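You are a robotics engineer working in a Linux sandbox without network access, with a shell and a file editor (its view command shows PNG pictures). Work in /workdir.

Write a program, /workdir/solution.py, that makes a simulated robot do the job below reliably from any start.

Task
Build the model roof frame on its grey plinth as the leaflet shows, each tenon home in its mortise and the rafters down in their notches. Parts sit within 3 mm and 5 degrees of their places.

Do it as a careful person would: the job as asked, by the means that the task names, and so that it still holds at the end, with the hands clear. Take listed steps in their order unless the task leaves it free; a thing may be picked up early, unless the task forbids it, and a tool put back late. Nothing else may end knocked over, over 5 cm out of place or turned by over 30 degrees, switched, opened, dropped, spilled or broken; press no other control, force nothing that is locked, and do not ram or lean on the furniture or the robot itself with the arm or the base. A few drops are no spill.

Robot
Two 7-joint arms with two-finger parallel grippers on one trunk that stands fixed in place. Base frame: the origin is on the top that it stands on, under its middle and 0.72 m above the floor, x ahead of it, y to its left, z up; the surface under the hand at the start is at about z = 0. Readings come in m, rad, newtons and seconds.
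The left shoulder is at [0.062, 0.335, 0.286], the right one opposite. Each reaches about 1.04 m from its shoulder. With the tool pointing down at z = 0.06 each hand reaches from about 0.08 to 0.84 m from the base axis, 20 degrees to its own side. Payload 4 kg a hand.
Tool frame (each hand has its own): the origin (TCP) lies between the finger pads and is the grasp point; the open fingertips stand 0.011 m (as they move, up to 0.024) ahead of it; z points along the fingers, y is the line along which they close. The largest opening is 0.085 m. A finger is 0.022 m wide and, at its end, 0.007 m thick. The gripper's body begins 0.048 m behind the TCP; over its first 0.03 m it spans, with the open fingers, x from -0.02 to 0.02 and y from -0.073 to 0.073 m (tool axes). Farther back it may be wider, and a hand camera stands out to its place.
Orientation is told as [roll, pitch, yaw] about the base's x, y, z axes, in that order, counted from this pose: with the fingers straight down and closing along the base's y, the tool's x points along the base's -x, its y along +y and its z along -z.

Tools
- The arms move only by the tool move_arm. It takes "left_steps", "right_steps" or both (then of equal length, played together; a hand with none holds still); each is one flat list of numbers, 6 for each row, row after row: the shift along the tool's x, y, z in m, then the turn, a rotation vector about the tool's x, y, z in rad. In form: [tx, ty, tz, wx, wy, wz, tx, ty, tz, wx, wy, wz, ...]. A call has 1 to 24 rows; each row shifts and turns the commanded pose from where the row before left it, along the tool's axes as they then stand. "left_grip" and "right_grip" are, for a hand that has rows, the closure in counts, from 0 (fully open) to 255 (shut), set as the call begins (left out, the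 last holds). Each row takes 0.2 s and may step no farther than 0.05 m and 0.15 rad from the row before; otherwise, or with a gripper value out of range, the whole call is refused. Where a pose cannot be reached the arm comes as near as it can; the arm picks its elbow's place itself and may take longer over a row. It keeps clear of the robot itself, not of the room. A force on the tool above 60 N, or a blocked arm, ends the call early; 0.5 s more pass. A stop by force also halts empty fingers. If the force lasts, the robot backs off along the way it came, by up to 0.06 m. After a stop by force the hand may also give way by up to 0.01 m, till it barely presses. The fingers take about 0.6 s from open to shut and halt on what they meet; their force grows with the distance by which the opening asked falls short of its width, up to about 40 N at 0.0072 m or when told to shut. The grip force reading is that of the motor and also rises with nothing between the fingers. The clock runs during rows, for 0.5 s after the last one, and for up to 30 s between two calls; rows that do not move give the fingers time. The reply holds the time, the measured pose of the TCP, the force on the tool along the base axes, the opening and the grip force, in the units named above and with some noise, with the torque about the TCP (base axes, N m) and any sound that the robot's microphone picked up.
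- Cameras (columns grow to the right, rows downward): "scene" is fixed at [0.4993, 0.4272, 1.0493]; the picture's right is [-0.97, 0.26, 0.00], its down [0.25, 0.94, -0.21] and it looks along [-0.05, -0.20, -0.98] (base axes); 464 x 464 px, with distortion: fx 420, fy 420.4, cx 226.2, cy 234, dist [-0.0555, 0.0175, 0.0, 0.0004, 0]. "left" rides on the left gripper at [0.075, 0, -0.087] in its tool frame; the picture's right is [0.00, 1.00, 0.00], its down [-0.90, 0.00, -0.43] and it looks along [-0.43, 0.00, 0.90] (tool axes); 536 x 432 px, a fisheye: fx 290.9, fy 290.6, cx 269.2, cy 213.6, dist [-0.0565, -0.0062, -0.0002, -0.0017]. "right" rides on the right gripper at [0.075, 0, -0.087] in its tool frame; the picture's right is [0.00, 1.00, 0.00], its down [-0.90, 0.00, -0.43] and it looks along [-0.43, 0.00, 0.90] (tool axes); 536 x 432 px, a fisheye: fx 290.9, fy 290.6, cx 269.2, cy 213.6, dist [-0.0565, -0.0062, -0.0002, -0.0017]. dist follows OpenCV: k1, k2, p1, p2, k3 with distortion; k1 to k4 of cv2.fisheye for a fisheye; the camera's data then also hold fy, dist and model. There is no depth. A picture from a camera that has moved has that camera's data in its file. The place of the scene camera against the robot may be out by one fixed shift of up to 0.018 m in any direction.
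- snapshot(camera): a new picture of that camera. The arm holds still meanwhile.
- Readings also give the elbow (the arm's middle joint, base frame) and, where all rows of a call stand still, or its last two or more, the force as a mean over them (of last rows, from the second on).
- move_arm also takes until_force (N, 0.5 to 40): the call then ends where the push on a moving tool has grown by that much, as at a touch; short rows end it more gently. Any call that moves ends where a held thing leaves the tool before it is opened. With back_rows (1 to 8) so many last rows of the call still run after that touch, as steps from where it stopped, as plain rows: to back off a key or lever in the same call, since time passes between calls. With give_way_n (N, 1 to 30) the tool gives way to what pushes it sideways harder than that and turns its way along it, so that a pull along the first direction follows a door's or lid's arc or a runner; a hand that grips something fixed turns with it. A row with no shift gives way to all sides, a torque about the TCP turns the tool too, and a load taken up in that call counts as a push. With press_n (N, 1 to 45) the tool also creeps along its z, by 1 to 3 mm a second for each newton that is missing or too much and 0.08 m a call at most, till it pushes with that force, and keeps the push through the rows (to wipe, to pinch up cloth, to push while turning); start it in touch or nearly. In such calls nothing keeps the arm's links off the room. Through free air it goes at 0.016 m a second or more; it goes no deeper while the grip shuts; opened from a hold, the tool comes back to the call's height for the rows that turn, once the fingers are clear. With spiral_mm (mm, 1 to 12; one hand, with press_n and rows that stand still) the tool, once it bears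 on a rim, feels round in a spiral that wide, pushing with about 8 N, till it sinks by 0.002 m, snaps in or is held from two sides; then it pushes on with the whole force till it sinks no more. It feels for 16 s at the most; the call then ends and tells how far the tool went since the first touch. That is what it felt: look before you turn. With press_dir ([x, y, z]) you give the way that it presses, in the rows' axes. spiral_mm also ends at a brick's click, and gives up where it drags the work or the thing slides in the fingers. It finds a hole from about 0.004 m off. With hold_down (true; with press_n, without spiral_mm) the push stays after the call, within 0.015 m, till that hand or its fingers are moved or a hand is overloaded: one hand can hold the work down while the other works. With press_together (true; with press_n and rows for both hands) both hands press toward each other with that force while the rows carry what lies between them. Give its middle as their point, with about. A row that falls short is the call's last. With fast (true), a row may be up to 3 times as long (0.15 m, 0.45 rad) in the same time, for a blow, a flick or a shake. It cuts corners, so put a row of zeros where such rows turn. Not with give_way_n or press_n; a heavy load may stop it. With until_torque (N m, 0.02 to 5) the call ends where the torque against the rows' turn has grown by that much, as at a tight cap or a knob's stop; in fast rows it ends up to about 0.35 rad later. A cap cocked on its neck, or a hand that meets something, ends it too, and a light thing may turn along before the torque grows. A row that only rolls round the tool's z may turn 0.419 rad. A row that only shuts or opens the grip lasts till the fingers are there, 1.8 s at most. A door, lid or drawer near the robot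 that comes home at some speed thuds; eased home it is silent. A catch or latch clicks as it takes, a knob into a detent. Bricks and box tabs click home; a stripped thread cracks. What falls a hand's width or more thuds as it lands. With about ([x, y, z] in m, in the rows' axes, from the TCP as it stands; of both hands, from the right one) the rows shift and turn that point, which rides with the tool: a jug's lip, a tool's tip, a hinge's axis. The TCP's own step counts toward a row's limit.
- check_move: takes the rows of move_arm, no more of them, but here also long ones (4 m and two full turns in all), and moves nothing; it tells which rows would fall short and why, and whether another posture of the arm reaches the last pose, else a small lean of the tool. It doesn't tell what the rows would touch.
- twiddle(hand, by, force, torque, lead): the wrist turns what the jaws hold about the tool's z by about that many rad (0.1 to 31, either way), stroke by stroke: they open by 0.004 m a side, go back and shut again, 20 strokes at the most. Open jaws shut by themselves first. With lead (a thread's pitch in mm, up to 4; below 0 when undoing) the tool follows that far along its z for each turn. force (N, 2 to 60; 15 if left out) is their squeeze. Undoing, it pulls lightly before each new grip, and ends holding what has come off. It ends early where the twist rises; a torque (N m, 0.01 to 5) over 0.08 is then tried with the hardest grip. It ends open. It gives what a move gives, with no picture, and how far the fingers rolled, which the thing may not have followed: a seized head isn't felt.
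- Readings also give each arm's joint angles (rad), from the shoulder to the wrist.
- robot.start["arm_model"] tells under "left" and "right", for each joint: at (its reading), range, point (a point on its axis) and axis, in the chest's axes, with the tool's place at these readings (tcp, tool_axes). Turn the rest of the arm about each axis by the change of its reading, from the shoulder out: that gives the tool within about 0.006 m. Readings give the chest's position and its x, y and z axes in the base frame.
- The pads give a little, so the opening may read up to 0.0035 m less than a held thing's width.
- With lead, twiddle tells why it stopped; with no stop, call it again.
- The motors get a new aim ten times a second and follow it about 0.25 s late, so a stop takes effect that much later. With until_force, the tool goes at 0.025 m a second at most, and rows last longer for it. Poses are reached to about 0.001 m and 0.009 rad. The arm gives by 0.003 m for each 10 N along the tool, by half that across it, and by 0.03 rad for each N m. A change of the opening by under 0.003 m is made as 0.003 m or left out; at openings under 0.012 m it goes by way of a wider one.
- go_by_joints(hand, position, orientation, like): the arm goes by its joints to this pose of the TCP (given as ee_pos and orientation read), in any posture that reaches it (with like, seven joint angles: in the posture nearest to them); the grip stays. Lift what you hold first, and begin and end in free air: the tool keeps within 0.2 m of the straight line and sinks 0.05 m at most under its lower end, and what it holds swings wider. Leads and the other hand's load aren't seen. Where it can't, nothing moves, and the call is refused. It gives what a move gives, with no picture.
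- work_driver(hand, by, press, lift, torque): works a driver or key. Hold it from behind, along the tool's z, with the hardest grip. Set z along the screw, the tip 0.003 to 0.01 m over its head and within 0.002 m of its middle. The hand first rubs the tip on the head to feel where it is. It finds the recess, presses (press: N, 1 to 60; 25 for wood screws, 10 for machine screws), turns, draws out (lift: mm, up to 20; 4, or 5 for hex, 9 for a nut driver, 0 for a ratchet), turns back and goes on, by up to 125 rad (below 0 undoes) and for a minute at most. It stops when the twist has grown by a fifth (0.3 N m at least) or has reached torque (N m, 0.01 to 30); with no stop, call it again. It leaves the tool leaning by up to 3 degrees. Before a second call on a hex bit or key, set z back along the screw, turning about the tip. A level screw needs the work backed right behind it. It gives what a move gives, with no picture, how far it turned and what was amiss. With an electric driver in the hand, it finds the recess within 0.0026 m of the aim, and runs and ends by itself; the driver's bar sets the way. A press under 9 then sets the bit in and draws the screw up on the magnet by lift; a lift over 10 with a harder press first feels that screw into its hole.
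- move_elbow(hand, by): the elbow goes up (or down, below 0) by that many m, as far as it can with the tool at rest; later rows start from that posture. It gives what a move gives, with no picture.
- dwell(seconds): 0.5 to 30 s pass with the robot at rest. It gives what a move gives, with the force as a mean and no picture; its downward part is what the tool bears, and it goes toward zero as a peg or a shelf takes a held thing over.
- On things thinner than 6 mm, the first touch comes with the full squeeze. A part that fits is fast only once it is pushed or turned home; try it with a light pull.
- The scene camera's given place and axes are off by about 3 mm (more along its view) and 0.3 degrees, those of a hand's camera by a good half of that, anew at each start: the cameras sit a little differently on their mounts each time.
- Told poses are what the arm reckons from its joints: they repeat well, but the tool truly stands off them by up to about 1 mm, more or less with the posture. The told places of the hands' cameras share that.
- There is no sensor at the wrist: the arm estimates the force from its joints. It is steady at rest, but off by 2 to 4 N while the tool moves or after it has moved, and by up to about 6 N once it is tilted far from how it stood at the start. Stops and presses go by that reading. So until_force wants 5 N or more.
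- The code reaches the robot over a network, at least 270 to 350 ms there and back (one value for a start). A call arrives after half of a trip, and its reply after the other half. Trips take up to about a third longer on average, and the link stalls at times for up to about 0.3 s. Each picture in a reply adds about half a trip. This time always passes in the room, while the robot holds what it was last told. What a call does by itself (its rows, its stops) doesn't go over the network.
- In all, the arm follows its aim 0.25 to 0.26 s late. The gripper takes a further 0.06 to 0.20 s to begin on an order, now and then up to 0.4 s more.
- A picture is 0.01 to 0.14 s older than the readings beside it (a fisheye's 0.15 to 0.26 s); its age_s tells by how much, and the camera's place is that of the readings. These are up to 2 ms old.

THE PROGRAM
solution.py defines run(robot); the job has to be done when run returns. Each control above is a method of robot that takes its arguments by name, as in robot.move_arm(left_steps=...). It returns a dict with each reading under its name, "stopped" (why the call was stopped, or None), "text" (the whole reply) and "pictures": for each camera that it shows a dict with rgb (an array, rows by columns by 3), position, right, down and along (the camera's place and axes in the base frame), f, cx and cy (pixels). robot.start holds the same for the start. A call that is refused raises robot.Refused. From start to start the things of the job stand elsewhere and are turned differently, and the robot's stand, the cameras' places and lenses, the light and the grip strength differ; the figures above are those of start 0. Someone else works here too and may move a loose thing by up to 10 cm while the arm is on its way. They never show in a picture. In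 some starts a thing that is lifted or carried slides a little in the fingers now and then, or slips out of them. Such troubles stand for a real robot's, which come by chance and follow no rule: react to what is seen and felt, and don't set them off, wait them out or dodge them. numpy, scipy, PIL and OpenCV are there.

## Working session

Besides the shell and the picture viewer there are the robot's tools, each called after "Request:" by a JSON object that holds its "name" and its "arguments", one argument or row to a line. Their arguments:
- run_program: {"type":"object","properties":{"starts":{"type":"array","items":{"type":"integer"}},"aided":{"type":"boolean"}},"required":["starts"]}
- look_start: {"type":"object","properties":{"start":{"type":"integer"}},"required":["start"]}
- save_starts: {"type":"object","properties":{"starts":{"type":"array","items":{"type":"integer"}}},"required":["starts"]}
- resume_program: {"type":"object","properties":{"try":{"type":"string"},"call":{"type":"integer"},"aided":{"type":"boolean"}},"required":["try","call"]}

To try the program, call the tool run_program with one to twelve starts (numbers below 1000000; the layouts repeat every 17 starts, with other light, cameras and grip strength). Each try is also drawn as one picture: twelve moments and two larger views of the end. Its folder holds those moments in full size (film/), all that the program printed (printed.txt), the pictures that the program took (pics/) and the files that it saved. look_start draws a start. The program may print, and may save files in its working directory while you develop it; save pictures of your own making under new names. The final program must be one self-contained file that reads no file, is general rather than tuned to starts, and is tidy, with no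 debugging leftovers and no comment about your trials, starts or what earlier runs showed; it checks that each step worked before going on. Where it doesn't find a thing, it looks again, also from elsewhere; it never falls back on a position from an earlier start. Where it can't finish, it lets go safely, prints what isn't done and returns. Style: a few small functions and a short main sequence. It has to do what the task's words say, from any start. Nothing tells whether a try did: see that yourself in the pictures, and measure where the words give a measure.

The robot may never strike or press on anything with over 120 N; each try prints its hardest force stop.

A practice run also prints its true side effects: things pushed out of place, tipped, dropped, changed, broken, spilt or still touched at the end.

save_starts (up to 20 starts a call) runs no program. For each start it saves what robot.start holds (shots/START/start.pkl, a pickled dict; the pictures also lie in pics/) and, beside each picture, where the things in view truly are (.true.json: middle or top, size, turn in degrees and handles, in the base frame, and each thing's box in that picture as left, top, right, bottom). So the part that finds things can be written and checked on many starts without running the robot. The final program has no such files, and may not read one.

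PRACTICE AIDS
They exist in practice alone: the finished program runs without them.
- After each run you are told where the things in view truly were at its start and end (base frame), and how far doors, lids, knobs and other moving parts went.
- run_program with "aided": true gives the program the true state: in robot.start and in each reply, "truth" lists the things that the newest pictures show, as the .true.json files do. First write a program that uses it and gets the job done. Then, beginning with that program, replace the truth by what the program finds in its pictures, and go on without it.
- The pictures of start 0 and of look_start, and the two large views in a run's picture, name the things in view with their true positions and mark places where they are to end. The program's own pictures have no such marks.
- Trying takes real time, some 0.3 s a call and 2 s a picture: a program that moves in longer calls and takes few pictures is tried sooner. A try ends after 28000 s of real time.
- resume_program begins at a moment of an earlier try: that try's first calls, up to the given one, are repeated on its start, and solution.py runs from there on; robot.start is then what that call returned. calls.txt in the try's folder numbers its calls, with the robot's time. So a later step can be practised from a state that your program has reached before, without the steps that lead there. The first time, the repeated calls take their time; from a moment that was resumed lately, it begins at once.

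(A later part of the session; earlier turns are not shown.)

```bash
cd /workdir; ls; cat mk.sh; wc -l src/*
```

```text
__pycache__
b.sh
base.py
cal0.pkl
dev.py
devhook.py
ed.py
hunt.py
keep_013.py
mk.sh
pics
pv.py
pv2.py
runs
shots
solution.py
src
src_bak14
start0
t1.py
t10.py
t11.py
t12.py
t13.py
t14.py
t15.py
t16.py
t17.py
t18.py
t19.py
t2.py
t20.py
t21.py
t22.py
t23.py
t24.py
t25.py
t3.py
t4.py
t5.py
t6.py
t7.py
t8.py
t9.py
tab.py
tr.py
tt.py
v
vlib.py
x1.py
#!/bin/bash
# mk.sh dev "troubles=1,resume=('009_start0',105),until=6,recover=1" | mk.sh final
cd /workdir
if [ "$1" = final ]; then cat src/*.py | grep -v '# dbg$' | sed 's/^     \([a-z]\)/    \1/' > solution.py
else cat src/*.py devhook.py | sed "s/^#CFG/CFG.update($2)/" > solution.py; fi
python -m py_compile solution.py && wc -l solution.py
   65 src/a_head.py
  139 src/b_shapes.py
  179 src/c_vision.py
  105 src/d_arm.py
  327 src/e_find.py
  154 src/f_plan.py
  366 src/g_job.py
   31 src/h_main.py
 1366 total
```

```bash
cd /workdir; cat src/a_head* src/b_shapes* src/c_vision*
```

```text
"""Builds the model roof frame. Lengths are in mm, poses are 4x4 matrices in the base frame."""
import functools
import itertools

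import cv2
import numpy as np
from scipy.spatial import cKDTree
from scipy.spatial.transform import Rotation

X, Y, Z = np.eye(3)
RANDOM = np.random.default_rng(0)


# ---------------------------------------------------------------- poses

def shift(x=0., y=0., z=0.):
    T = np.eye(4)
    T[:3, 3] = x, y, z
    return T


def twist(d):
    """Pose from a shift and a rotation vector."""
    T = shift(*d[:3])
    T[:3, :3] = cv2.Rodrigues(np.array(d[3:], float))[0]
    return T


def turn(axis, degrees):
    return twist(np.r_[0, 0, 0, np.radians(degrees) * np.asarray(axis)])


def batch(rotations, shifts):
    poses = np.tile(np.eye(4), (len(shifts), 1, 1))
    poses[:, :3, :3], poses[:, :3, 3] = rotations.as_matrix(), shifts
    return poses


def inv(T):
    return np.linalg.inv(T)


def gap(A, B):
    """Shift and rotation vector that lead from pose A to pose B, in A's axes."""
    D = inv(A) @ B
    return np.r_[D[:3, 3], Rotation.from_matrix(D[:3, :3]).as_rotvec()]


def apply(T, points):
    return np.asarray(points, float) @ T[:3, :3].T + T[:3, 3]


def norm(v):
    return np.linalg.norm(v, axis=-1)


def heading(T):
    return np.degrees(np.arctan2(T[1, 0], T[0, 0]))


def spread(mm, degrees):
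    """Uncertainty of a pose along and about its own axes."""
    return np.r_[np.broadcast_to(mm, 3), np.radians(np.broadcast_to(degrees, 3))]


# ---------------------------------------------------------------- shapes of the parts

MORTISE = 10.8


def box(centre, size, pitch=0.):
    return shift(*centre) @ turn(Y, pitch), np.array(size, float) / 2


def wire(boxes, step=9.):
    """Points along the edges of the boxes."""
    points = []
    for (frame, half), axis in itertools.product(boxes, range(3)):
        ticks = [np.linspace(-h, h, 2 + int(2 * h / step) * (i == axis)) for i, h in enumerate(half)]
        points.append(apply(frame, np.stack(np.meshgrid(*ticks), -1).reshape(-1, 3)))
    return np.unique(np.vstack(points), axis=0)


def prism(outline, width):
    """Edges (start, end, normals of both faces, concave) of an anticlockwise x-z outline drawn out along y."""
    corners = [np.array([x, 0., z]) for x, z in outline]
    sides = [b - a for a, b in zip(corners, corners[1:] + corners[:1])]
    normals = [np.array([s[2], 0, -s[0]]) / norm(s) for s in sides]
    edges = []
    for i, (a, side, normal) in enumerate(zip(corners, sides, normals)):
        half = Y * width / 2
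        edges += [(a + s * half, a + side + s * half, normal, s * Y, False) for s in (-1, 1)]
        edges.append((a - half, a + half, normal, normals[i - 1], side @ normals[i - 1] > 0))
    return edges


def slab(length, width, bottom, top):
    return prism([(-length / 2, bottom), (length / 2, bottom), (length / 2, top), (-length / 2, top)], width)


def rims(centres, z, up):
    ring = np.array([(-1, -1, 0), (1, -1, 0), (1, 1, 0), (-1, 1, 0), (-1, -1, 0)]) * MORTISE / 2
    return [(a + (x, y, z), b + (x, y, z), up * Z, up * Z, False)
            for x, y in centres for a, b in zip(ring, ring[1:])]


class Shape:
    """Points along a part's edges, to be matched with pictures, and the boxes that fill it."""

    def __init__(self, name, edges, boxes):
        self.name, self.boxes = name, boxes
        self.corners = np.insert(wire(boxes, 999), 3, 1, axis=1)
        self.core = np.vstack([apply(frame, np.outer(np.linspace(-.8, .8, 2 + int(half.max() / 8)),
                                                     half * (np.arange(3) == half.argmax()))) for frame, half in boxes])
        rows = []
        for number, (a, b, n1, n2, concave) in enumerate(edges):
            length = norm(b - a)
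            count = int(np.clip(length / 3, 1, 6 + length / 7))
            for s in (np.arange(count) + .5) / count:
                rows.append(np.r_[a + s * (b - a), (b - a) / length, n1, n2, concave, number, length])
        rows = np.array(rows)
        self.points, self.tangents, self.n1, self.n2 = np.split(rows[:, :12], 4, axis=1)
        self.concave, self.edge, self.length = rows[:, 12] > 0, rows[:, 13], rows[:, 14]
        self.low, self.high = self.points.min(0), self.points.max(0)


def post_shape(name, foot, body, head):
    levels = np.cumsum([0, foot, body, head]) - (foot + body + head) / 2
    pieces = list(zip((10, 18, 10), levels, levels[1:]))
    edges = [e for w, a, b in pieces for e in slab(w, w, a, b)
             if w == 18 or not (e[0][2] == e[1][2] and e[0][2] in levels[1:3])]
    return Shape(name, edges, [box((0, 0, (a + b) / 2), (w, w, b - a)) for w, a, b in pieces])


def tie_shape():
    edges = slab(150, 18, -8, 8) + rims([(-55, 0), (0, 0), (55, 0)], 8, 1) + rims([(-55, 0), (55, 0)], -8, -1)
    return Shape('tie beam', edges, [box((0, 0, 0), (150, 18, 16))])


def purlin_shape(notch=13.2, floor=2.):
    cuts = [x + s * notch / 2 for x in NOTCHES for s in (-1, 1)]
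    top = [(x, z) for i, x in enumerate(cuts) for z in ((floor, 8) if i % 2 else (8, floor))]
    edges = prism([(-128, 8), (-128, -8), (128, -8), (128, 8)] + top[::-1], 18)
    edges += rims([(-85, 0), (85, 0)], 8, 1) + rims([(-85, 0), (85, 0)], -8, -1)
    ends = np.reshape([-128] + cuts + [128], (-1, 2))
    lands = [box(((a + b) / 2, 0, 0), (b - a, 18, 16)) for a, b in ends]
    return Shape('notched beam', edges, [box((0, 0, (floor - 8) / 2), (256, 18, floor + 8))] + lands)


def rafter_shape():
    half = [(9.8, 28.4), (9.8, 23), (56, -23.5), (65.3, -23.5), (65.3, -32.6), (84.2, -51.6), (84.2, -55.6),
            (88, -55.6), (88, -31.9)]
    outline = half + [(0, 56)] + [(-x, z) for x, z in half[::-1]]
    legs = [box((s * 41, 0, 3.4), (108, 11.7, 16.4), s * 45) for s in (-1, 1)]
    legs += [box((s * 85, 0, -42), (5.6, 11, 20)) for s in (-1, 1)]
    return Shape('rafter pair', prism(outline, 11.7), legs + [box((0, 0, 42), (19, 11.7, 19), 45)])


NOTCHES = (-112, -40, 40, 112)
SOCKETS = [(x, y) for x in (-85, 85) for y in (-55, 55)]
PLINTH = Shape('plinth', slab(256, 168, -22, 0) + rims(SOCKETS, 0, 1), [box((0, 0, -11), (256, 168, 22))])
LONG = post_shape('long post', 10, 70, 31)
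SHORT = post_shape('short post', 12, 52, 12)
TIE, PURLIN, RAFTER = tie_shape(), purlin_shape(), rafter_shape()
POSTS, BEAMS = (LONG, SHORT), (TIE, PURLIN)


def fingertip(opening):
    """How far the fingertips stand ahead of the TCP; they swing back as they open."""
    return np.sqrt(57.5 ** 2 - (opening / 2 - 5.5) ** 2) - 33


def hand_boxes(opening):
    """The camera, then the gripper, in the tool's frame."""
    tip, inner = fingertip(opening), opening / 2
    boxes = [box((83, 0, -100), (40, 44, 40)), box((-42, 0, -103), (28, 40, 46)),
             box((0, 0, -74), (40, 134 + opening / 5, 46)), box((0, 0, -200), (84, 84, 215))]
    for s in (-1, 1):
        boxes += [box((0, s * (inner + 3.8), tip - 19), (22, 7.6, 38)),
                  box((0, s * (inner + 7.3), tip - 25), (18, 14.6, 38)),
                  box((0, s * (inner + 12), tip - 50), (34, 26, 20)),
                  box((0, s * (inner + 50) / 2, tip - 69), (38, 50 - inner + opening / 2, 20))]
    return boxes


def placed(T, boxes):
    return [(T @ frame, half) for frame, half in boxes]


def hidden(points, eye, boxes):
    """Which points lie behind or inside any of the boxes, seen from the eye."""
    out = np.zeros(len(points), bool)
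    for frame, half in boxes:
        start = (points - frame[:3, 3]) @ frame[:3, :3]
        ray = (eye - frame[:3, 3]) @ frame[:3, :3] - start + 1e-9
        a, b = (-half - start) / ray, (half - start) / ray
        out |= np.maximum(np.minimum(a, b).max(1), 0) < np.minimum(np.maximum(a, b).min(1), 1)
    return out


def grown(boxes, by):
    return [(frame, half + by) for frame, half in boxes]


# ---------------------------------------------------------------- fitting shapes to pictures

class Frame:
    """A pose that the pictures may adjust."""

    def __init__(self, T):
        self.T = T


class Part(Frame):
    """A part; while it is held, its pose counts from the tool."""

    def __init__(self, shape, T, held=False):
        self.shape, self.T, self.held = shape, T, held

    def boxes(self):
        return placed(self.T, self.shape.boxes)


def camera_pose(picture):
    axes = np.array([picture['right'], picture['down'], picture['along']], float).T
    T = shift(*np.array(picture['position']) * 1000)
    T[:3, :3] = Rotation.from_matrix(axes).as_matrix()
    return T


class View(Frame):
    """A picture, with the pose of the tool that carried the camera on its mount."""

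    def __init__(self, picture, tool, mount, opening=None):
        self.lens, self.told, self.T, self.mount = picture, tool, tool, mount
        self.rgb = picture['rgb'].astype(np.float32)
        self.light = self.rgb ** 2
        self.hand = [] if opening is None else hand_boxes(opening)[1:]
        self.fisheye = picture.get('model') == 'fisheye'

    def camera(self):
        return self.T @ self.mount.T

    def pose_of(self, part):
        return self.T @ part.T if part.held else part.T

    def project(self, points):
        x, y, z = np.moveaxis(apply(inv(self.camera()), points), -1, 0)
        k = self.lens.get('dist', np.zeros(5))
        if self.fisheye:
            r = np.hypot(x, y) + 1e-9
            angle = np.minimum(np.arctan2(r, z), 1.4)
            scale = angle * np.polyval(np.r_[k[3::-1], 1], angle ** 2) / r
            u, v = x * scale, y * scale
        else:
            x, y = x / z, y / z
            r2 = x * x + y * y
            scale = np.polyval([k[4], k[1], k[0], 1], r2)
            u = x * scale + 2 * k[2] * x * y + k[3] * (r2 + 2 * x * x)
            v = y * scale + 2 * k[3] * x * y + k[2] * (r2 + 2 * y * y)
        f = self.lens['f']
        return np.stack([u * f + self.lens['cx'], v * self.lens.get('fy', f) + self.lens['cy']], -1)

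    def covers(self, uv, margin=5):
        size = np.array(self.rgb.shape[1::-1])
        inside = ((uv > margin) & (uv < size - 1 - margin)).all(-1)
        return inside & (norm(uv - (self.lens['cx'], self.lens['cy'])) < 268 - margin) if self.fisheye else inside

    def sample(self, uv, image=None):
        flat = uv.reshape(len(uv), -1, 2).astype(np.float32)
        out = cv2.remap(self.rgb if image is None else image, flat[..., 0], flat[..., 1], cv2.INTER_LINEAR)
        return out.reshape(*uv.shape[:-1], -1)


def image_lines(view, points, tangents):
    """Where edge points fall in a picture, and the directions along and across the edge there."""
    uv = view.project(points)
    along = view.project(points + .1 * tangents) - uv
    scale = norm(along)[:, None] + 1e-12
    along = along / scale
    return uv, along, along[:, ::-1] * (1, -1), scale[:, 0] * 10


def visible(view, part, others=()):
    """Indices of the part's edge points that the picture should show clearly."""
    shape, T, eye = part.shape, view.pose_of(part), view.camera()[:3, 3]
    sight = apply(inv(T), eye) - shape.points
    front1, front2 = (sight * shape.n1).sum(1) > 0, (sight * shape.n2).sum(1) > 0
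    index = np.flatnonzero(np.where(shape.concave, front1 & front2, front1 | front2))
    points = apply(T, shape.points[index])
    uv, along, across, scale = image_lines(view, points, shape.tangents[index] @ T[:3, :3].T)
    cover = grown(placed(T, shape.boxes), -.15) + grown(placed(view.T, view.hand), 1.)
    for other in others:
        if other is not part:
            cover += grown(placed(view.pose_of(other), other.shape.boxes), -.15)
    keep = view.covers(uv) & (scale * shape.length[index] > 3) & ~hidden(points, eye, cover)
    index, uv, along, across = index[keep], uv[keep], along[keep], across[keep]
    if len(index) < 2:
        return index
    i, j = cKDTree(uv).query_pairs(9, output_type='ndarray').T
    apart = abs(((uv[i] - uv[j]) * across[i]).sum(1))
    crowded = (shape.edge[index[i]] != shape.edge[index[j]]) & (abs((along[i] * along[j]).sum(1)) > .97) \
        & (apart > .4) & (apart < 2.2)
    return np.delete(index, np.r_[i[crowded], j[crowded]])


def find_edges(view, uv, along, across, reach):
    """Offset (px) across each line to the best colour step nearby, and that step's strength."""
    offsets = np.arange(-np.ceil(reach) - 1.5, np.ceil(reach) + 1.6, .5)
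    spots = uv[:, None, None] + offsets[:, None, None] * across[:, None, None] \
        + np.array([-1.5, -.5, .5, 1.5])[:, None] * along[:, None, None]
    profile = view.sample(spots, view.light).mean(2)
    level = np.sqrt(profile.mean((1, 2)) + 100)[:, None]
    steps = norm(profile[:, 4:] - profile[:, :-4]) / (2 * level)
    before, step, after, offsets = steps[:, :-2], steps[:, 1:-1], steps[:, 2:], offsets[3:-3]
    worth = np.sqrt(step) * (step >= before) * (step > after) * np.exp(-(offsets / reach) ** 2)
    rows, best = np.arange(len(uv)), worth.argmax(1)
    a, b, c = before[rows, best], step[rows, best], after[rows, best]
    fraction = np.clip((c - a) / np.maximum(2 * (2 * b - a - c), 1e-6), -.5, .5)
    return offsets[best] + .5 * fraction, b * (worth[rows, best] > 0)


def edge_terms(view, part, index, reach):
    """Edge points, how their picture offsets change as they move, the offsets and their weights."""
    T = view.pose_of(part)
    points = apply(T, part.shape.points[index])
    uv, along, across, _ = image_lines(view, points, part.shape.tangents[index] @ T[:3, :3].T)
    slope = ((view.project(points[:, None] + .1 * np.eye(3)) - uv[:, None]) * across[:, None]).sum(-1) * 10
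    offset, strength = find_edges(view, uv, along, across, reach)
    weight = strength ** 2 / (strength ** 2 + 20 ** 2) / (1 + (offset / (.3 * reach)) ** 2) ** 2
    return points, slope, offset, weight


def adjust(views, parts, free, others=(), reaches=(5, 4, 3, 2.5, 2, 1.5, 1.5, 1.2, 1.2)):
    """Moves the free frames ({frame: spread}) until the parts' edges lie on those in the pictures."""
    frames = list(free)
    priors = [frame.T.copy() for frame in frames]
    firmness = np.concatenate([free[frame] for frame in frames]) ** -2.
    for step, reach in enumerate(reaches):
        if step % 4 == 0:
            seen = [(v, p, visible(v, p, [*parts, *others])) for v in views for p in parts]
        matrix = np.diag(firmness)
        pull = firmness * np.concatenate([gap(frame.T, prior) for frame, prior in zip(frames, priors)])
        for view, part, index in seen:
            if len(index) == 0:
                continue
            points, slope, offset, weight = edge_terms(view, part, index, reach)
            links = {part: (view.pose_of(part), 1), view.mount: (view.camera(), -1), view: (view.T, part.held - 1)}
            rows = np.zeros((len(index), len(frames), 6))
            for frame, (T, sign) in links.items():
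                if frame in free:
                    lever = np.cross(points - T[:3, 3], slope)
                    rows[:, frames.index(frame)] = sign * np.c_[slope @ T[:3, :3], lever @ T[:3, :3]]
            rows, weight = rows.reshape(len(index), -1), weight / (.25 + .15 * reach) ** 2
            matrix += rows.T @ (rows * weight[:, None])
            pull += rows.T @ (offset * weight)
        for frame, change in zip(frames, np.linalg.solve(matrix, pull).reshape(-1, 6)):
            frame.T = frame.T @ twist(change)


def hits(view, part, others):
    """The part's visible edge points, and how well each lies on an edge in the picture."""
    index, T = visible(view, part, others), view.pose_of(part)
    if len(index) == 0:
        return index, np.zeros(0)
    lines = image_lines(view, apply(T, part.shape.points[index]), part.shape.tangents[index] @ T[:3, :3].T)
    offset, strength = find_edges(view, *lines[:3], 1.2)
    return index, np.clip((strength - 5) / 10, 0, 1) * (abs(offset) < .8)


def support(views, parts, others=()):
    """Share of the parts' visible edge points that lie on an edge in the pictures, and their number."""
    values = np.concatenate([hits(view, part, others)[1] for view in views for part in parts])
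    return values.sum() / max(len(values), 1), len(values)


def held_support(view, part, others):
    """The same share for a held part, with the few edges that show a slide counting for half."""
    index, values = hits(view, part, others)
    crosswise = abs(part.shape.tangents[index] @ part.T[1, :3]) > .9
    return sum(values[kind].sum() / (kind.sum() + 1) for kind in (crosswise, ~crosswise)) / 2
```

```bash
cd /workdir; cat src/d_arm* src/e_find*
```

```text
# ---------------------------------------------------------------- the arm

class Trouble(Exception):
    """A step went wrong; it may be tried again."""


def pointing_down(x, y, z, yaw):
    return shift(x, y, z) @ turn(Z, yaw) @ turn(Y, 180)


class Arm:
    """One arm: its commanded pose (aim), its measured pose (told) and its camera."""

    def __init__(self, robot, side):
        self.robot, self.side = robot, side
        self.read(robot.start)
        self.aim = self.told
        model = robot.start['arm_model'][side]
        shoulder, elbow, wrist = np.array(model['point'])[1::2] * 1000
        self.shoulder = shoulder + np.array(robot.start['chest position']) * 1000
        self.upper, self.fore = norm(elbow - shoulder), norm(wrist - elbow)
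        self.length = norm(np.array(model['tcp']) * 1000 - wrist)
        self.mount = Frame(inv(self.told) @ camera_pose(robot.start['pictures'][side]))

    def read(self, reply):
        self.told = shift(*np.array(reply[self.side + '_ee_pos']) * 1000)
        self.told[:3, :3] = Rotation.from_euler('xyz', reply[self.side + '_orientation']).as_matrix()
        self.told = self.told @ turn(Y, 180)
        self.opening = reply[self.side + '_width'] * 1000
        self.force = np.array(reply[self.side + '_force'])
        self.elbow = np.array(reply[self.side + '_elbow']) * 1000

    def posture(self, T):
        """Distance from shoulder to wrist, and the wrist's bend and roll (degrees), with the elbow up."""
        to_wrist = T[:3, 3] - self.length * T[:3, 2] - self.shoulder
        span = norm(to_wrist)
        hinge = np.cross(Z, to_wrist) / norm(to_wrist[:2])
        droop = np.arccos(np.clip((span ** 2 + self.fore ** 2 - self.upper ** 2) / (2 * span * self.fore), -1, 1))
        forearm = turn(hinge, np.degrees(droop))[:3, :3] @ to_wrist / span
        axis = np.cross(T[:3, 2], forearm)
        return span, np.degrees(np.arccos(forearm @ T[:3, 2])), np.degrees(np.arctan2(axis @ T[:3, 0], axis @ T[:3, 1]))

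    def reaches(self, T):
        span, bend, roll = self.posture(T)
        return 261 < span < self.upper + self.fore - 6 and 8 < bend < 110 and abs(roll) < 150

    def within_reach(self, T):
        """The pose shifted toward or away from the shoulder as far as the arm's reach needs."""
        *level, up = T[:3, 3] - self.length * T[:3, 2] - self.shoulder
        span = np.clip(norm([*level, up]), 262, self.upper + self.fore - 7)
        return shift(*np.array(level) * (np.sqrt(span ** 2 - up ** 2) / norm(level) - 1), 0) @ T

    def between(self, A, B, step=45.):
        """Poses from A to B on a straight line, rolling the way round that the wrist allows."""
        roll = self.posture(B)[2] - self.posture(A)[2]
        swing = gap(A, B @ turn(Z, -roll))[3:]
        whole = norm(swing + np.radians(roll) * Z)
        count = int(max(norm(B[:3, 3] - A[:3, 3]) / step, whole / (step / 330)) - 1e-6) + 1
        poses = []
        for s in np.arange(1, count + 1) / count:
            poses.append(A @ twist(np.r_[0, 0, 0, swing * s]) @ turn(Z, roll * s))
            poses[-1][:3, 3] = A[:3, 3] + s * (B[:3, 3] - A[:3, 3])
        return poses

    def move(self, *goals, opening=None, step=45., **options):
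        """Goes through the goals; returns why it stopped early, or None."""
        poses = [self.aim]
        for goal in goals:
            poses += self.between(poses[-1], goal, step)
        if opening is not None:
            options[self.side + '_grip'] = int(np.clip(255 - 3 * opening, 0, 255))
        for first in range(0, len(poses) - 1, 24):
            leg = poses[first:first + 25]
            rows = np.array([gap(a, b) for a, b in zip(leg, leg[1:])]) * np.repeat([.001, 1], 3)
            reply = self.robot.move_arm(**{self.side + '_steps': rows.ravel().tolist()}, **options)
            self.read(reply)
            self.aim = leg[-1]
            if reply['stopped'] or 'out of reach' in reply['text']:
                self.aim = self.stopped_at(leg) if 'as was asked' in str(reply['stopped']) else self.told
                return reply['stopped'] or 'out of reach'
        drift = gap(self.aim, self.told)
        if norm(self.force) < 4.5 and norm(drift[:3]) < 3:
            self.aim = self.aim @ twist(.35 * drift)

    def stopped_at(self, leg):
        """The commanded pose after a touch: on the rows' line, as far along as the tool got."""
        poses = [T for a, b in zip(leg, leg[1:]) for T in self.between(a, b, max(.1, norm(gap(a, b)[:3]) / 20))]
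        return min([leg[0]] + poses, key=lambda T: norm(T[:3, 3] - self.told[:3, 3]))

    def raise_elbow(self):
        """Brings the elbow back up if it has sagged to one side."""
        to_wrist = self.told[:3, 3] - self.length * self.told[:3, 2] - self.shoulder
        span = norm(to_wrist)
        along = min((span ** 2 + self.upper ** 2 - self.fore ** 2) / (2 * span), self.upper)
        top = self.shoulder[2] + (along * to_wrist[2] + np.sqrt(self.upper ** 2 - along ** 2) * norm(to_wrist[:2])) / span
        if top - self.elbow[2] > 20:
            print('  elbow', top - self.elbow[2], np.degrees(STATE['last']['left_joint angles']).round())  # dbg
            self.read(self.robot.move_elbow(hand=self.side, by=(top - self.elbow[2] - 3) / 1000))
            print('  elbow', top - self.elbow[2], np.degrees(STATE['last']['left_joint angles']).round(), deg(gap(self.aim, self.told)))  # dbg

    def look(self):
        picture = self.robot.snapshot(camera=self.side)['pictures'][self.side]
        return View(picture, self.told, self.mount, self.opening)


# ---------------------------------------------------------------- finding things

TABLE = 100, 1050, -20, 440


def ground_points(area, step, z):
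    x, y = np.meshgrid(np.arange(area[0], area[1], step), np.arange(area[2], area[3], step))
    return np.stack([x, y, np.full_like(x, z, float)], -1)


def greenness(rgb):
    return (rgb[..., 1] - rgb[..., 0]) / (rgb.sum(-1) + 30)


# Each wood's colour against the plinth's, as log red/green, log green/blue and log brightness, and the leeway.
WOODS = {LONG: ((.35, .5, -.8), (.17, .35, .6)), TIE: ((.33, .35, -.25), (.11, .25, .8)),
         PURLIN: ((.21, .45, -.1), (.14, .17, .8)), RAFTER: ((.06, .25, .1), (.2, .25, .7))}
WOODS[SHORT] = WOODS[LONG]


def likeness(view, rgb, shape):
    r, g, b = np.moveaxis(np.log((rgb + 2) / view.mount.white), -1, 0)
    colour, leeway = np.float32(WOODS[shape])
    return np.exp(-(((np.stack([r - g, g - b, g], -1) - colour) / leeway) ** 2).sum(-1))


def outline(mask, points):
    """Pose, length and width of the rectangle round the mask's largest patch; None without one."""
    count, labels, stats, _ = cv2.connectedComponentsWithStats(mask.astype(np.uint8))
    if count < 2:
        return None
    patch = points[labels == 1 + stats[1:, cv2.CC_STAT_AREA].argmax()]
    (x, y), (a, b), angle = cv2.minAreaRect(patch[:, :2].astype(np.float32))
    angle = (angle + 90 * (b > a) + 90) % 180 - 90
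    return shift(x, y, patch[0, 2]) @ turn(Z, angle), max(a, b), min(a, b)


def find_mat(view):
    points = ground_points((0, 1200, -600, 600), 4, 9)
    uv = view.project(points)
    green = (greenness(view.sample(uv)) > .04) & view.covers(uv) & (view.sample(uv)[..., 1] > view.sample(uv)[..., 2])
    return outline(cv2.morphologyEx(green.astype(np.uint8), cv2.MORPH_CLOSE, np.ones((11, 11))), points)


def find_plinth(views, mat):
    """The plinth's rough pose: the large grey patch on the mat."""
    points = apply(mat, ground_points((-340, 340, -150, 150), 2, 22))
    votes = seen = 0
    for view in views:
        uv = view.project(points)
        rgb = view.sample(uv)
        valid = view.covers(uv) & (rgb.max(-1) > 70)
        votes = votes + valid * (rgb.min(-1) > .65 * rgb.max(-1)) * (greenness(rgb) < .03)
        seen = seen + valid
    grey = cv2.morphologyEx((votes > .5 * seen).astype(np.uint8), cv2.MORPH_OPEN, np.ones((5, 5)))
    return outline(grey, points)


class Evidence:
    """How well the pictures show a wood's colour, or an edge of some direction, over each spot of the table."""

    STEP, PAD, HALF, SCALE = 2, 66, 400, 230

    def __init__(self, views):
        self.corner = np.array(TABLE[::2], float)
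        self.size = ((np.array(TABLE[1::2]) - self.corner) // self.STEP).astype(int)
        self.rays = ground_points((-self.HALF, self.HALF) * 2, 1, -self.SCALE) / self.SCALE
        self.views = views
        self.rgb, self.gradients, self.weights = zip(*map(self.straight_down, views))
        self.features, self.levels = {}, {}

    def straight_down(self, view):
        """Colours, gradients and weights of a picture redrawn as if it looked straight down."""
        eye = view.camera()[:3, 3]
        uv = view.project(eye + self.rays)
        rgb = view.sample(uv)
        coarse = eye + 400 * self.rays[4::8, 4::8]
        hand = hidden(coarse.reshape(-1, 3), eye, grown(placed(view.T, view.hand), 2)).reshape(coarse.shape[:2])
        weight = (view.covers(uv) & ~hand.repeat(8, 0).repeat(8, 1)) / norm(self.rays) ** 3
        wood = cv2.dilate((greenness(rgb / view.mount.white * 170) < 0).astype(np.float32), np.ones((5, 5)))
        gx, gy = (cv2.Sobel(rgb, -1, *order, scale=.25) for order in ((1, 0), (0, 1)))
        return rgb, [(a * b).sum(-1) * wood for a, b in ((gx, gx), (gx, gy), (gy, gy))], weight.astype(np.float32)

    def edges(self, tangent):
        way = np.array(tangent[:2]) + (tangent[2] * self.rays[..., :2] if tangent[2] else 0)
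        c, s = np.moveaxis(way / (norm(way)[..., None] + 1e-9), -1, 0).astype(np.float32)
        for xx, xy, yy in self.gradients:
            lengthwise = abs(c * c * xx + 2 * c * s * xy + s * s * yy)
            clear = np.maximum(np.sqrt(abs(xx + yy - lengthwise)) - np.sqrt(lengthwise) - 3, 0)
            yield cv2.dilate(clear / (clear + 10), np.ones((3, 3)))

    def level(self, z, feature):
        """The map at height z for a feature: a shape (its colour) or an edge's direction."""
        if feature not in self.features:
            maps = self.edges(feature) if isinstance(feature, tuple) else map(
                likeness, self.views, self.rgb, itertools.repeat(feature))
            self.features[feature] = [(255 * image).astype(np.uint8) for image in maps]
        if (z, feature) not in self.levels:
            total, weights = 0, 1e-7
            for view, *images in zip(self.views, self.weights, self.features[feature]):
                eye = view.camera()[:3, 3]
                k = self.SCALE / max(eye[2] - z, 20)
                origin = (self.corner - self.PAD * self.STEP - eye[:2]) * k + self.HALF
                w, e = (cv2.warpAffine(image, np.c_[np.eye(2) * k * self.STEP, origin], self.size + 2 * self.PAD,
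                                       flags=cv2.WARP_INVERSE_MAP | cv2.INTER_LINEAR) for image in images)
                total, weights = total + w * e * k, weights + w * k
            self.levels[z, feature] = (total / weights).astype(np.uint8)
        return self.levels[z, feature]

    def mean(self, points, features):
        total = np.zeros(self.size[::-1], np.uint16)
        for point, feature in zip(points, features):
            i, j = np.round(point[:2] / self.STEP).astype(int) + self.PAD
            total += self.level(round(point[2] / 3) * 3, feature)[j:j + self.size[1], i:i + self.size[0]]
        return total * np.float32(1 / 255 / len(points))

    def score(self, shape, T):
        """Match of the shape's colour and its upper and upright edges, for the pose T shifted to each spot."""
        top = (np.maximum(shape.n1 @ T[2, :3], shape.n2 @ T[2, :3]) > .5) & ~shape.concave
        index = top | (abs(shape.tangents @ T[2, :3]) > .9) & (shape.length > 25)
        ways = shape.tangents[index] @ T[:3, :3].T
        ways = np.round(4 * ways * np.sign(ways @ (.0101, .1003, 1))[:, None]) + 0.
        edges = self.mean(apply(T, shape.points[index]), map(tuple, ways))
        return edges * (.3 + .7 * self.mean(apply(T, shape.core), itertools.repeat(shape)))

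    def peaks(self, shape, poses, count):
        """The best few places of the shape, among the given poses and all their shifts."""
        best, which = np.zeros(self.size[::-1], np.float32), np.zeros(self.size[::-1], int)
        for number, T in enumerate(poses):
            score = self.score(shape, T)
            which[score > best] = number
            best = np.maximum(best, score)
        found = []
        for _ in range(count):
            j, i = np.unravel_index(best.argmax(), best.shape)
            found.append(shift(*(self.corner + self.STEP * np.array([i, j]))) @ poses[which[j, i]])
            cv2.circle(best, (i, j), 5, 0, -1)
        return found


class Swarm:
    """Random search for a part in any pose, in the redrawn pictures with the known parts blanked."""

    GROUNDS = np.array([0, 9, 21, 31, 117, 133])

    def __init__(self, evidence, shape, known):
        self.shape, self.images, self.blur = shape, [], None
        self.index = RANDOM.choice(np.flatnonzero(shape.length > 4), 56, replace=False)
        for view, rgb, (xx, xy, yy), weight in zip(evidence.views, evidence.rgb, evidence.gradients, evidence.weights):
            eye, weight, colour = np.float32(view.camera()[:3, 3]), weight.copy(), likeness(view, rgb, shape)
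            for solid in [b for part in known if part.shape is not PLINTH and not part.held for b in part.boxes()]:
                cv2.fillConvexPoly(weight, cv2.convexHull(self.pixels(eye, wire(grown([solid], 1), 999))[1]), 0)
            strength = np.sqrt(xx + yy)
            gain = np.maximum(strength - 3, 0) / (strength + 7) / (xx + yy + 1e-6) * cv2.dilate(colour, np.ones((5, 5))) ** .5
            contrast = np.maximum(colour - .8 * cv2.GaussianBlur(colour, (0, 0), 15), 0)
            self.images.append((eye, np.dstack([yy - xx, -2 * xy]) * gain[..., None], contrast, weight))

    @staticmethod
    def pixels(eye, points):
        rays = (points[..., :2] - eye[:2]) / np.maximum(eye[2] - points[..., 2:], 9)
        return rays, np.clip(Evidence.HALF + .5 + Evidence.SCALE * rays, 0, 2 * Evidence.HALF - 1).astype(np.int32)

    def focus(self, blur):
        """Makes the maps of edge direction, colour and weight; without a blur only the colour will count."""
        self.blur, self.maps = blur, []
        for eye, edges, colour, weight in self.images:
            near, wide = (cv2.GaussianBlur(edges, (0, 0), sigma) for sigma in (.1 + .6 * blur, 2 + 2.5 * blur))
            self.maps.append((eye, np.dstack([(near - .8 * wide) * weight[..., None], colour * weight, weight])))

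    def look(self, points):
        for eye, image in self.maps:
            rays, ij = self.pixels(eye, points)
            yield eye, rays, image.reshape(-1, 4).take(ij[..., 1] * len(image) + ij[..., 0], 0)

    def colour(self, points):
        total = sum(found for _, _, found in self.look(points))
        return total[..., 2] / (total[..., 3] + .3)

    def score(self, poses):
        shape, R, t = self.shape, np.float32(poses[:, :3, :3]).transpose(0, 2, 1), np.float32(poses[:, None, :3, 3])
        colour = self.colour(np.float32(shape.core) @ R + t).mean(1)
        sunk = np.minimum((poses[:, 2] @ shape.corners.T).min(1) + 2, 0) / 100
        if not self.blur:
            return colour + sunk
        points, tangents, *normals = (np.float32(a[self.index]) @ R for a in (shape.points, shape.tangents, shape.n1, shape.n2))
        total, weights = 0, 0
        for eye, rays, found in self.look(points + t):
            front = np.maximum(*(np.einsum('nmi,nmi->nm', eye - t - points, n) for n in normals)) > 0
            u, v = np.moveaxis(tangents[..., :2] + tangents[..., 2:] * rays, -1, 0)
            total += front * (found[..., 0] * (u * u - v * v) + found[..., 1] * 2 * u * v) / (u * u + v * v + .02)
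            weights += front * found[..., 3]
        return (.15 + colour) * total.sum(1) / (weights.sum(1) + 20) + sunk

    def seeds(self, count):
        """Poses on the wood's colour, most of them nearly level and resting on something."""
        spots = np.float32(RANDOM.uniform((*TABLE[::2], 0), (*TABLE[1::2], 170), (2 * count, 3)))
        chance = self.colour(spots).astype(float) ** 3
        yaws, tilts = Z * RANDOM.uniform(0, 7, (count, 1)), RANDOM.normal(0, (.7, .7, 0), (count, 3)) * RANDOM.random((count, 1)) ** 3
        R = Rotation.from_rotvec(yaws) * Rotation.from_rotvec(tilts) * Rotation.create_group('O')[RANDOM.integers(24, size=count)]
        poses = batch(R, RANDOM.choice(spots, count, p=chance / chance.sum()) - R.apply(RANDOM.choice(self.shape.core, count)))
        over = (poses[:, 2] @ self.shape.corners.T).min(1)[:, None] - self.GROUNDS
        poses[:, 2, 3] -= over[np.arange(count), abs(over).argmin(1)] * (RANDOM.random(count) < .8)
        return poses

    def shaken(self, poses, mm):
        """The poses, each shifted, turned or flipped about one of the shape's boxes."""
        count = len(poses)
        which = RANDOM.integers(len(self.shape.boxes), size=count)
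        frames, halves = (np.array(a)[which] for a in zip(*self.shape.boxes))
        step = RANDOM.normal(0, mm, (count, 6)) * RANDOM.random((count, 1)) * (RANDOM.random((count, 6)) < .45)
        flip = RANDOM.choice(np.eye(3), count) * RANDOM.choice(4, (count, 1), p=(.91, .03, .03, .03)) * np.pi / 2
        lever = np.sqrt(norm(halves)[:, None] ** 2 - halves ** 2) + 5
        return poses @ frames @ batch(Rotation.from_rotvec(step[:, 3:] / lever + flip), step[:, :3] * (1 + halves / 40)) @ inv(frames)

    def peaks(self, count):
        """The best few poses that differ; the better ones breed as the search narrows."""
        self.focus(0)
        poses = self.seeds(300000)
        for blur, keep, mm, rounds in ((0, 15000, 10, 15), (3, 6000, 8, 25), (2, 2000, 6, 40), (1, 600, 5, 60), (1, 200, 5, 100)):
            self.focus(blur)
            best = np.concatenate([self.score(some) for some in np.array_split(poses, 20)])
            order = np.argsort(-best)[np.arange(keep) if keep > 2000 else np.arange(keep) ** 2 // keep]
            poses, best = poses[order], best[order]
            for _ in range(rounds):
                tried = self.shaken(poses, mm)
                score = self.score(tried)
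                poses, best = np.where((score > best)[:, None, None], tried, poses), np.maximum(score, best)
        found = []
        for T in poses[np.argsort(-best)]:
            if all(norm(self.shape.corners @ (T - other).T).mean() > 4 for other in found):
                found.append(T)
        return found[:count]


def resting(shape, R, ground):
    """The pose R raised so that the shape just touches the ground."""
    return shift(0, 0, ground - apply(R, shape.points)[:, 2].min()) @ R


def paint(views, part, others):
    """How well the colours inside the part's outline fit its wood."""
    values = [0.]
    for view in views:
        points = apply(view.pose_of(part), part.shape.core)
        cover = placed(view.T, view.hand) + [b for other in others if other is not part for b in other.boxes()]
        uv = view.project(points)
        uv = uv[view.covers(uv) & ~hidden(points, view.camera()[:3, 3], cover)]
        if len(uv):
            values += list(likeness(view, view.sample(uv), part.shape))
    return np.mean(values)


def best_views(views, T):
    """The views that see a place from nearest and most steeply."""
    def rank(view):
        sight = view.camera()[:3, 3] - T[:3, 3]
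        blocked = hidden(T[None, :3, 3], view.camera()[:3, 3], placed(view.T, view.hand))[0]
        return norm(sight) ** 2 / sight[2] * (1 + .5 * blocked + 2 * ~view.covers(view.project(T[:3, 3]), 30))
    return sorted(views, key=rank)[:4]


def loosely(part, mm, degrees):
    """The spread of a resting part's pose. Its height and lean are known best, but a beam may roll off an edge."""
    up = abs(part.T[2, :3])
    return spread(mm * (1 - .6 * up), degrees * (.3 + .7 * np.maximum(up, X * (part.shape in BEAMS))))


def in_fingers(T, mm, degrees):
    """The spread of a held part's pose: it can slide and turn on the pads, but hardly leave their plane."""
    across = abs(T[1, :3])
    return spread(mm + (.3 - mm) * across, .4 + (degrees - .4) * across)


def distance(points, boxes):
    """Each point's least distance to the boxes; below zero inside."""
    frames, halves = map(np.array, zip(*boxes))
    out = abs((points - frames[:, None, :3, 3]) @ frames[:, :3, :3]) - halves[:, None]
    return (norm(np.maximum(out, 0)) + np.minimum(out.max(-1), 0)).min(0)


def overlaps(part, others):
    return (distance(apply(part.T, part.shape.core), [b for other in others for b in other.boxes()]) < 4.5).mean() > .35


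def settle(views, shape, T, others):
    """The best fit near the pose T, also over a beam's four faces or over both kinds of upright post."""
    starts = [Part(shape, shift(x, y) @ T) for x, y in ((0, 0), (5, 0), (-5, 0), (0, 5), (0, -5))]
    if shape in BEAMS:
        starts = starts[:1] + [Part(shape, T @ turn(X, roll)) for roll in (90, 180, 270)]
    if shape is LONG and T[2, 2] > .9:
        starts += [Part(SHORT, part.T @ shift(0, 0, LONG.low[2] - SHORT.low[2])) for part in starts]

    def worth(part):
        adjust(views, [part], {part: loosely(part, 4, 5)}, others, (4, 3, 3, 2, 2, 1.5, 1.2))
        share, count = support(views, [part], others)
        return (share - .4) * count
    return max(starts, key=worth)


def credit(views, part, others):
    """How far to believe in a part: by its edges in all the views and in the second best, and by its colour."""
    shares = [support([view], [part], others) for view in views]
    second = sorted(share * count / (count + 8) for share, count in shares)[-2]
    return (support(views, [part], others)[0] + second) / 2 * min(1, paint(views, part, others) / .2)


def find_parts(views, shape, guesses, wanted, known, least):
    """Up to the wanted number of parts of one shape, clear of the known ones and of each other."""
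    fits, found = [], []
    for T in guesses:
        if not overlaps(Part(shape, T), known + [part for value, part in fits if value > .76]):
            part = settle(best_views(views, T), shape, T, known)
            fits.append((credit(best_views(views, T), part, known), part))
    for value, part in sorted(fits, key=lambda fit: -fit[0]):
        if value > least and part.shape is shape and len(found) < wanted and not overlaps(part, known + found):
            part.value = value  # dbg
            found.append(part)
    return found


def usual_poses(shape, plinth):
    """Posts and rafters in their holders, which are square to the plinth, and beams on the table or mat."""
    if shape in BEAMS:
        return [resting(shape, turn(Z, yaw), ground) for yaw in np.arange(0, 180, 1.) for ground in (1, 10)]
    return [resting(shape, turn(Z, heading(plinth) + 90 * (shape is RAFTER)), 11)]
```

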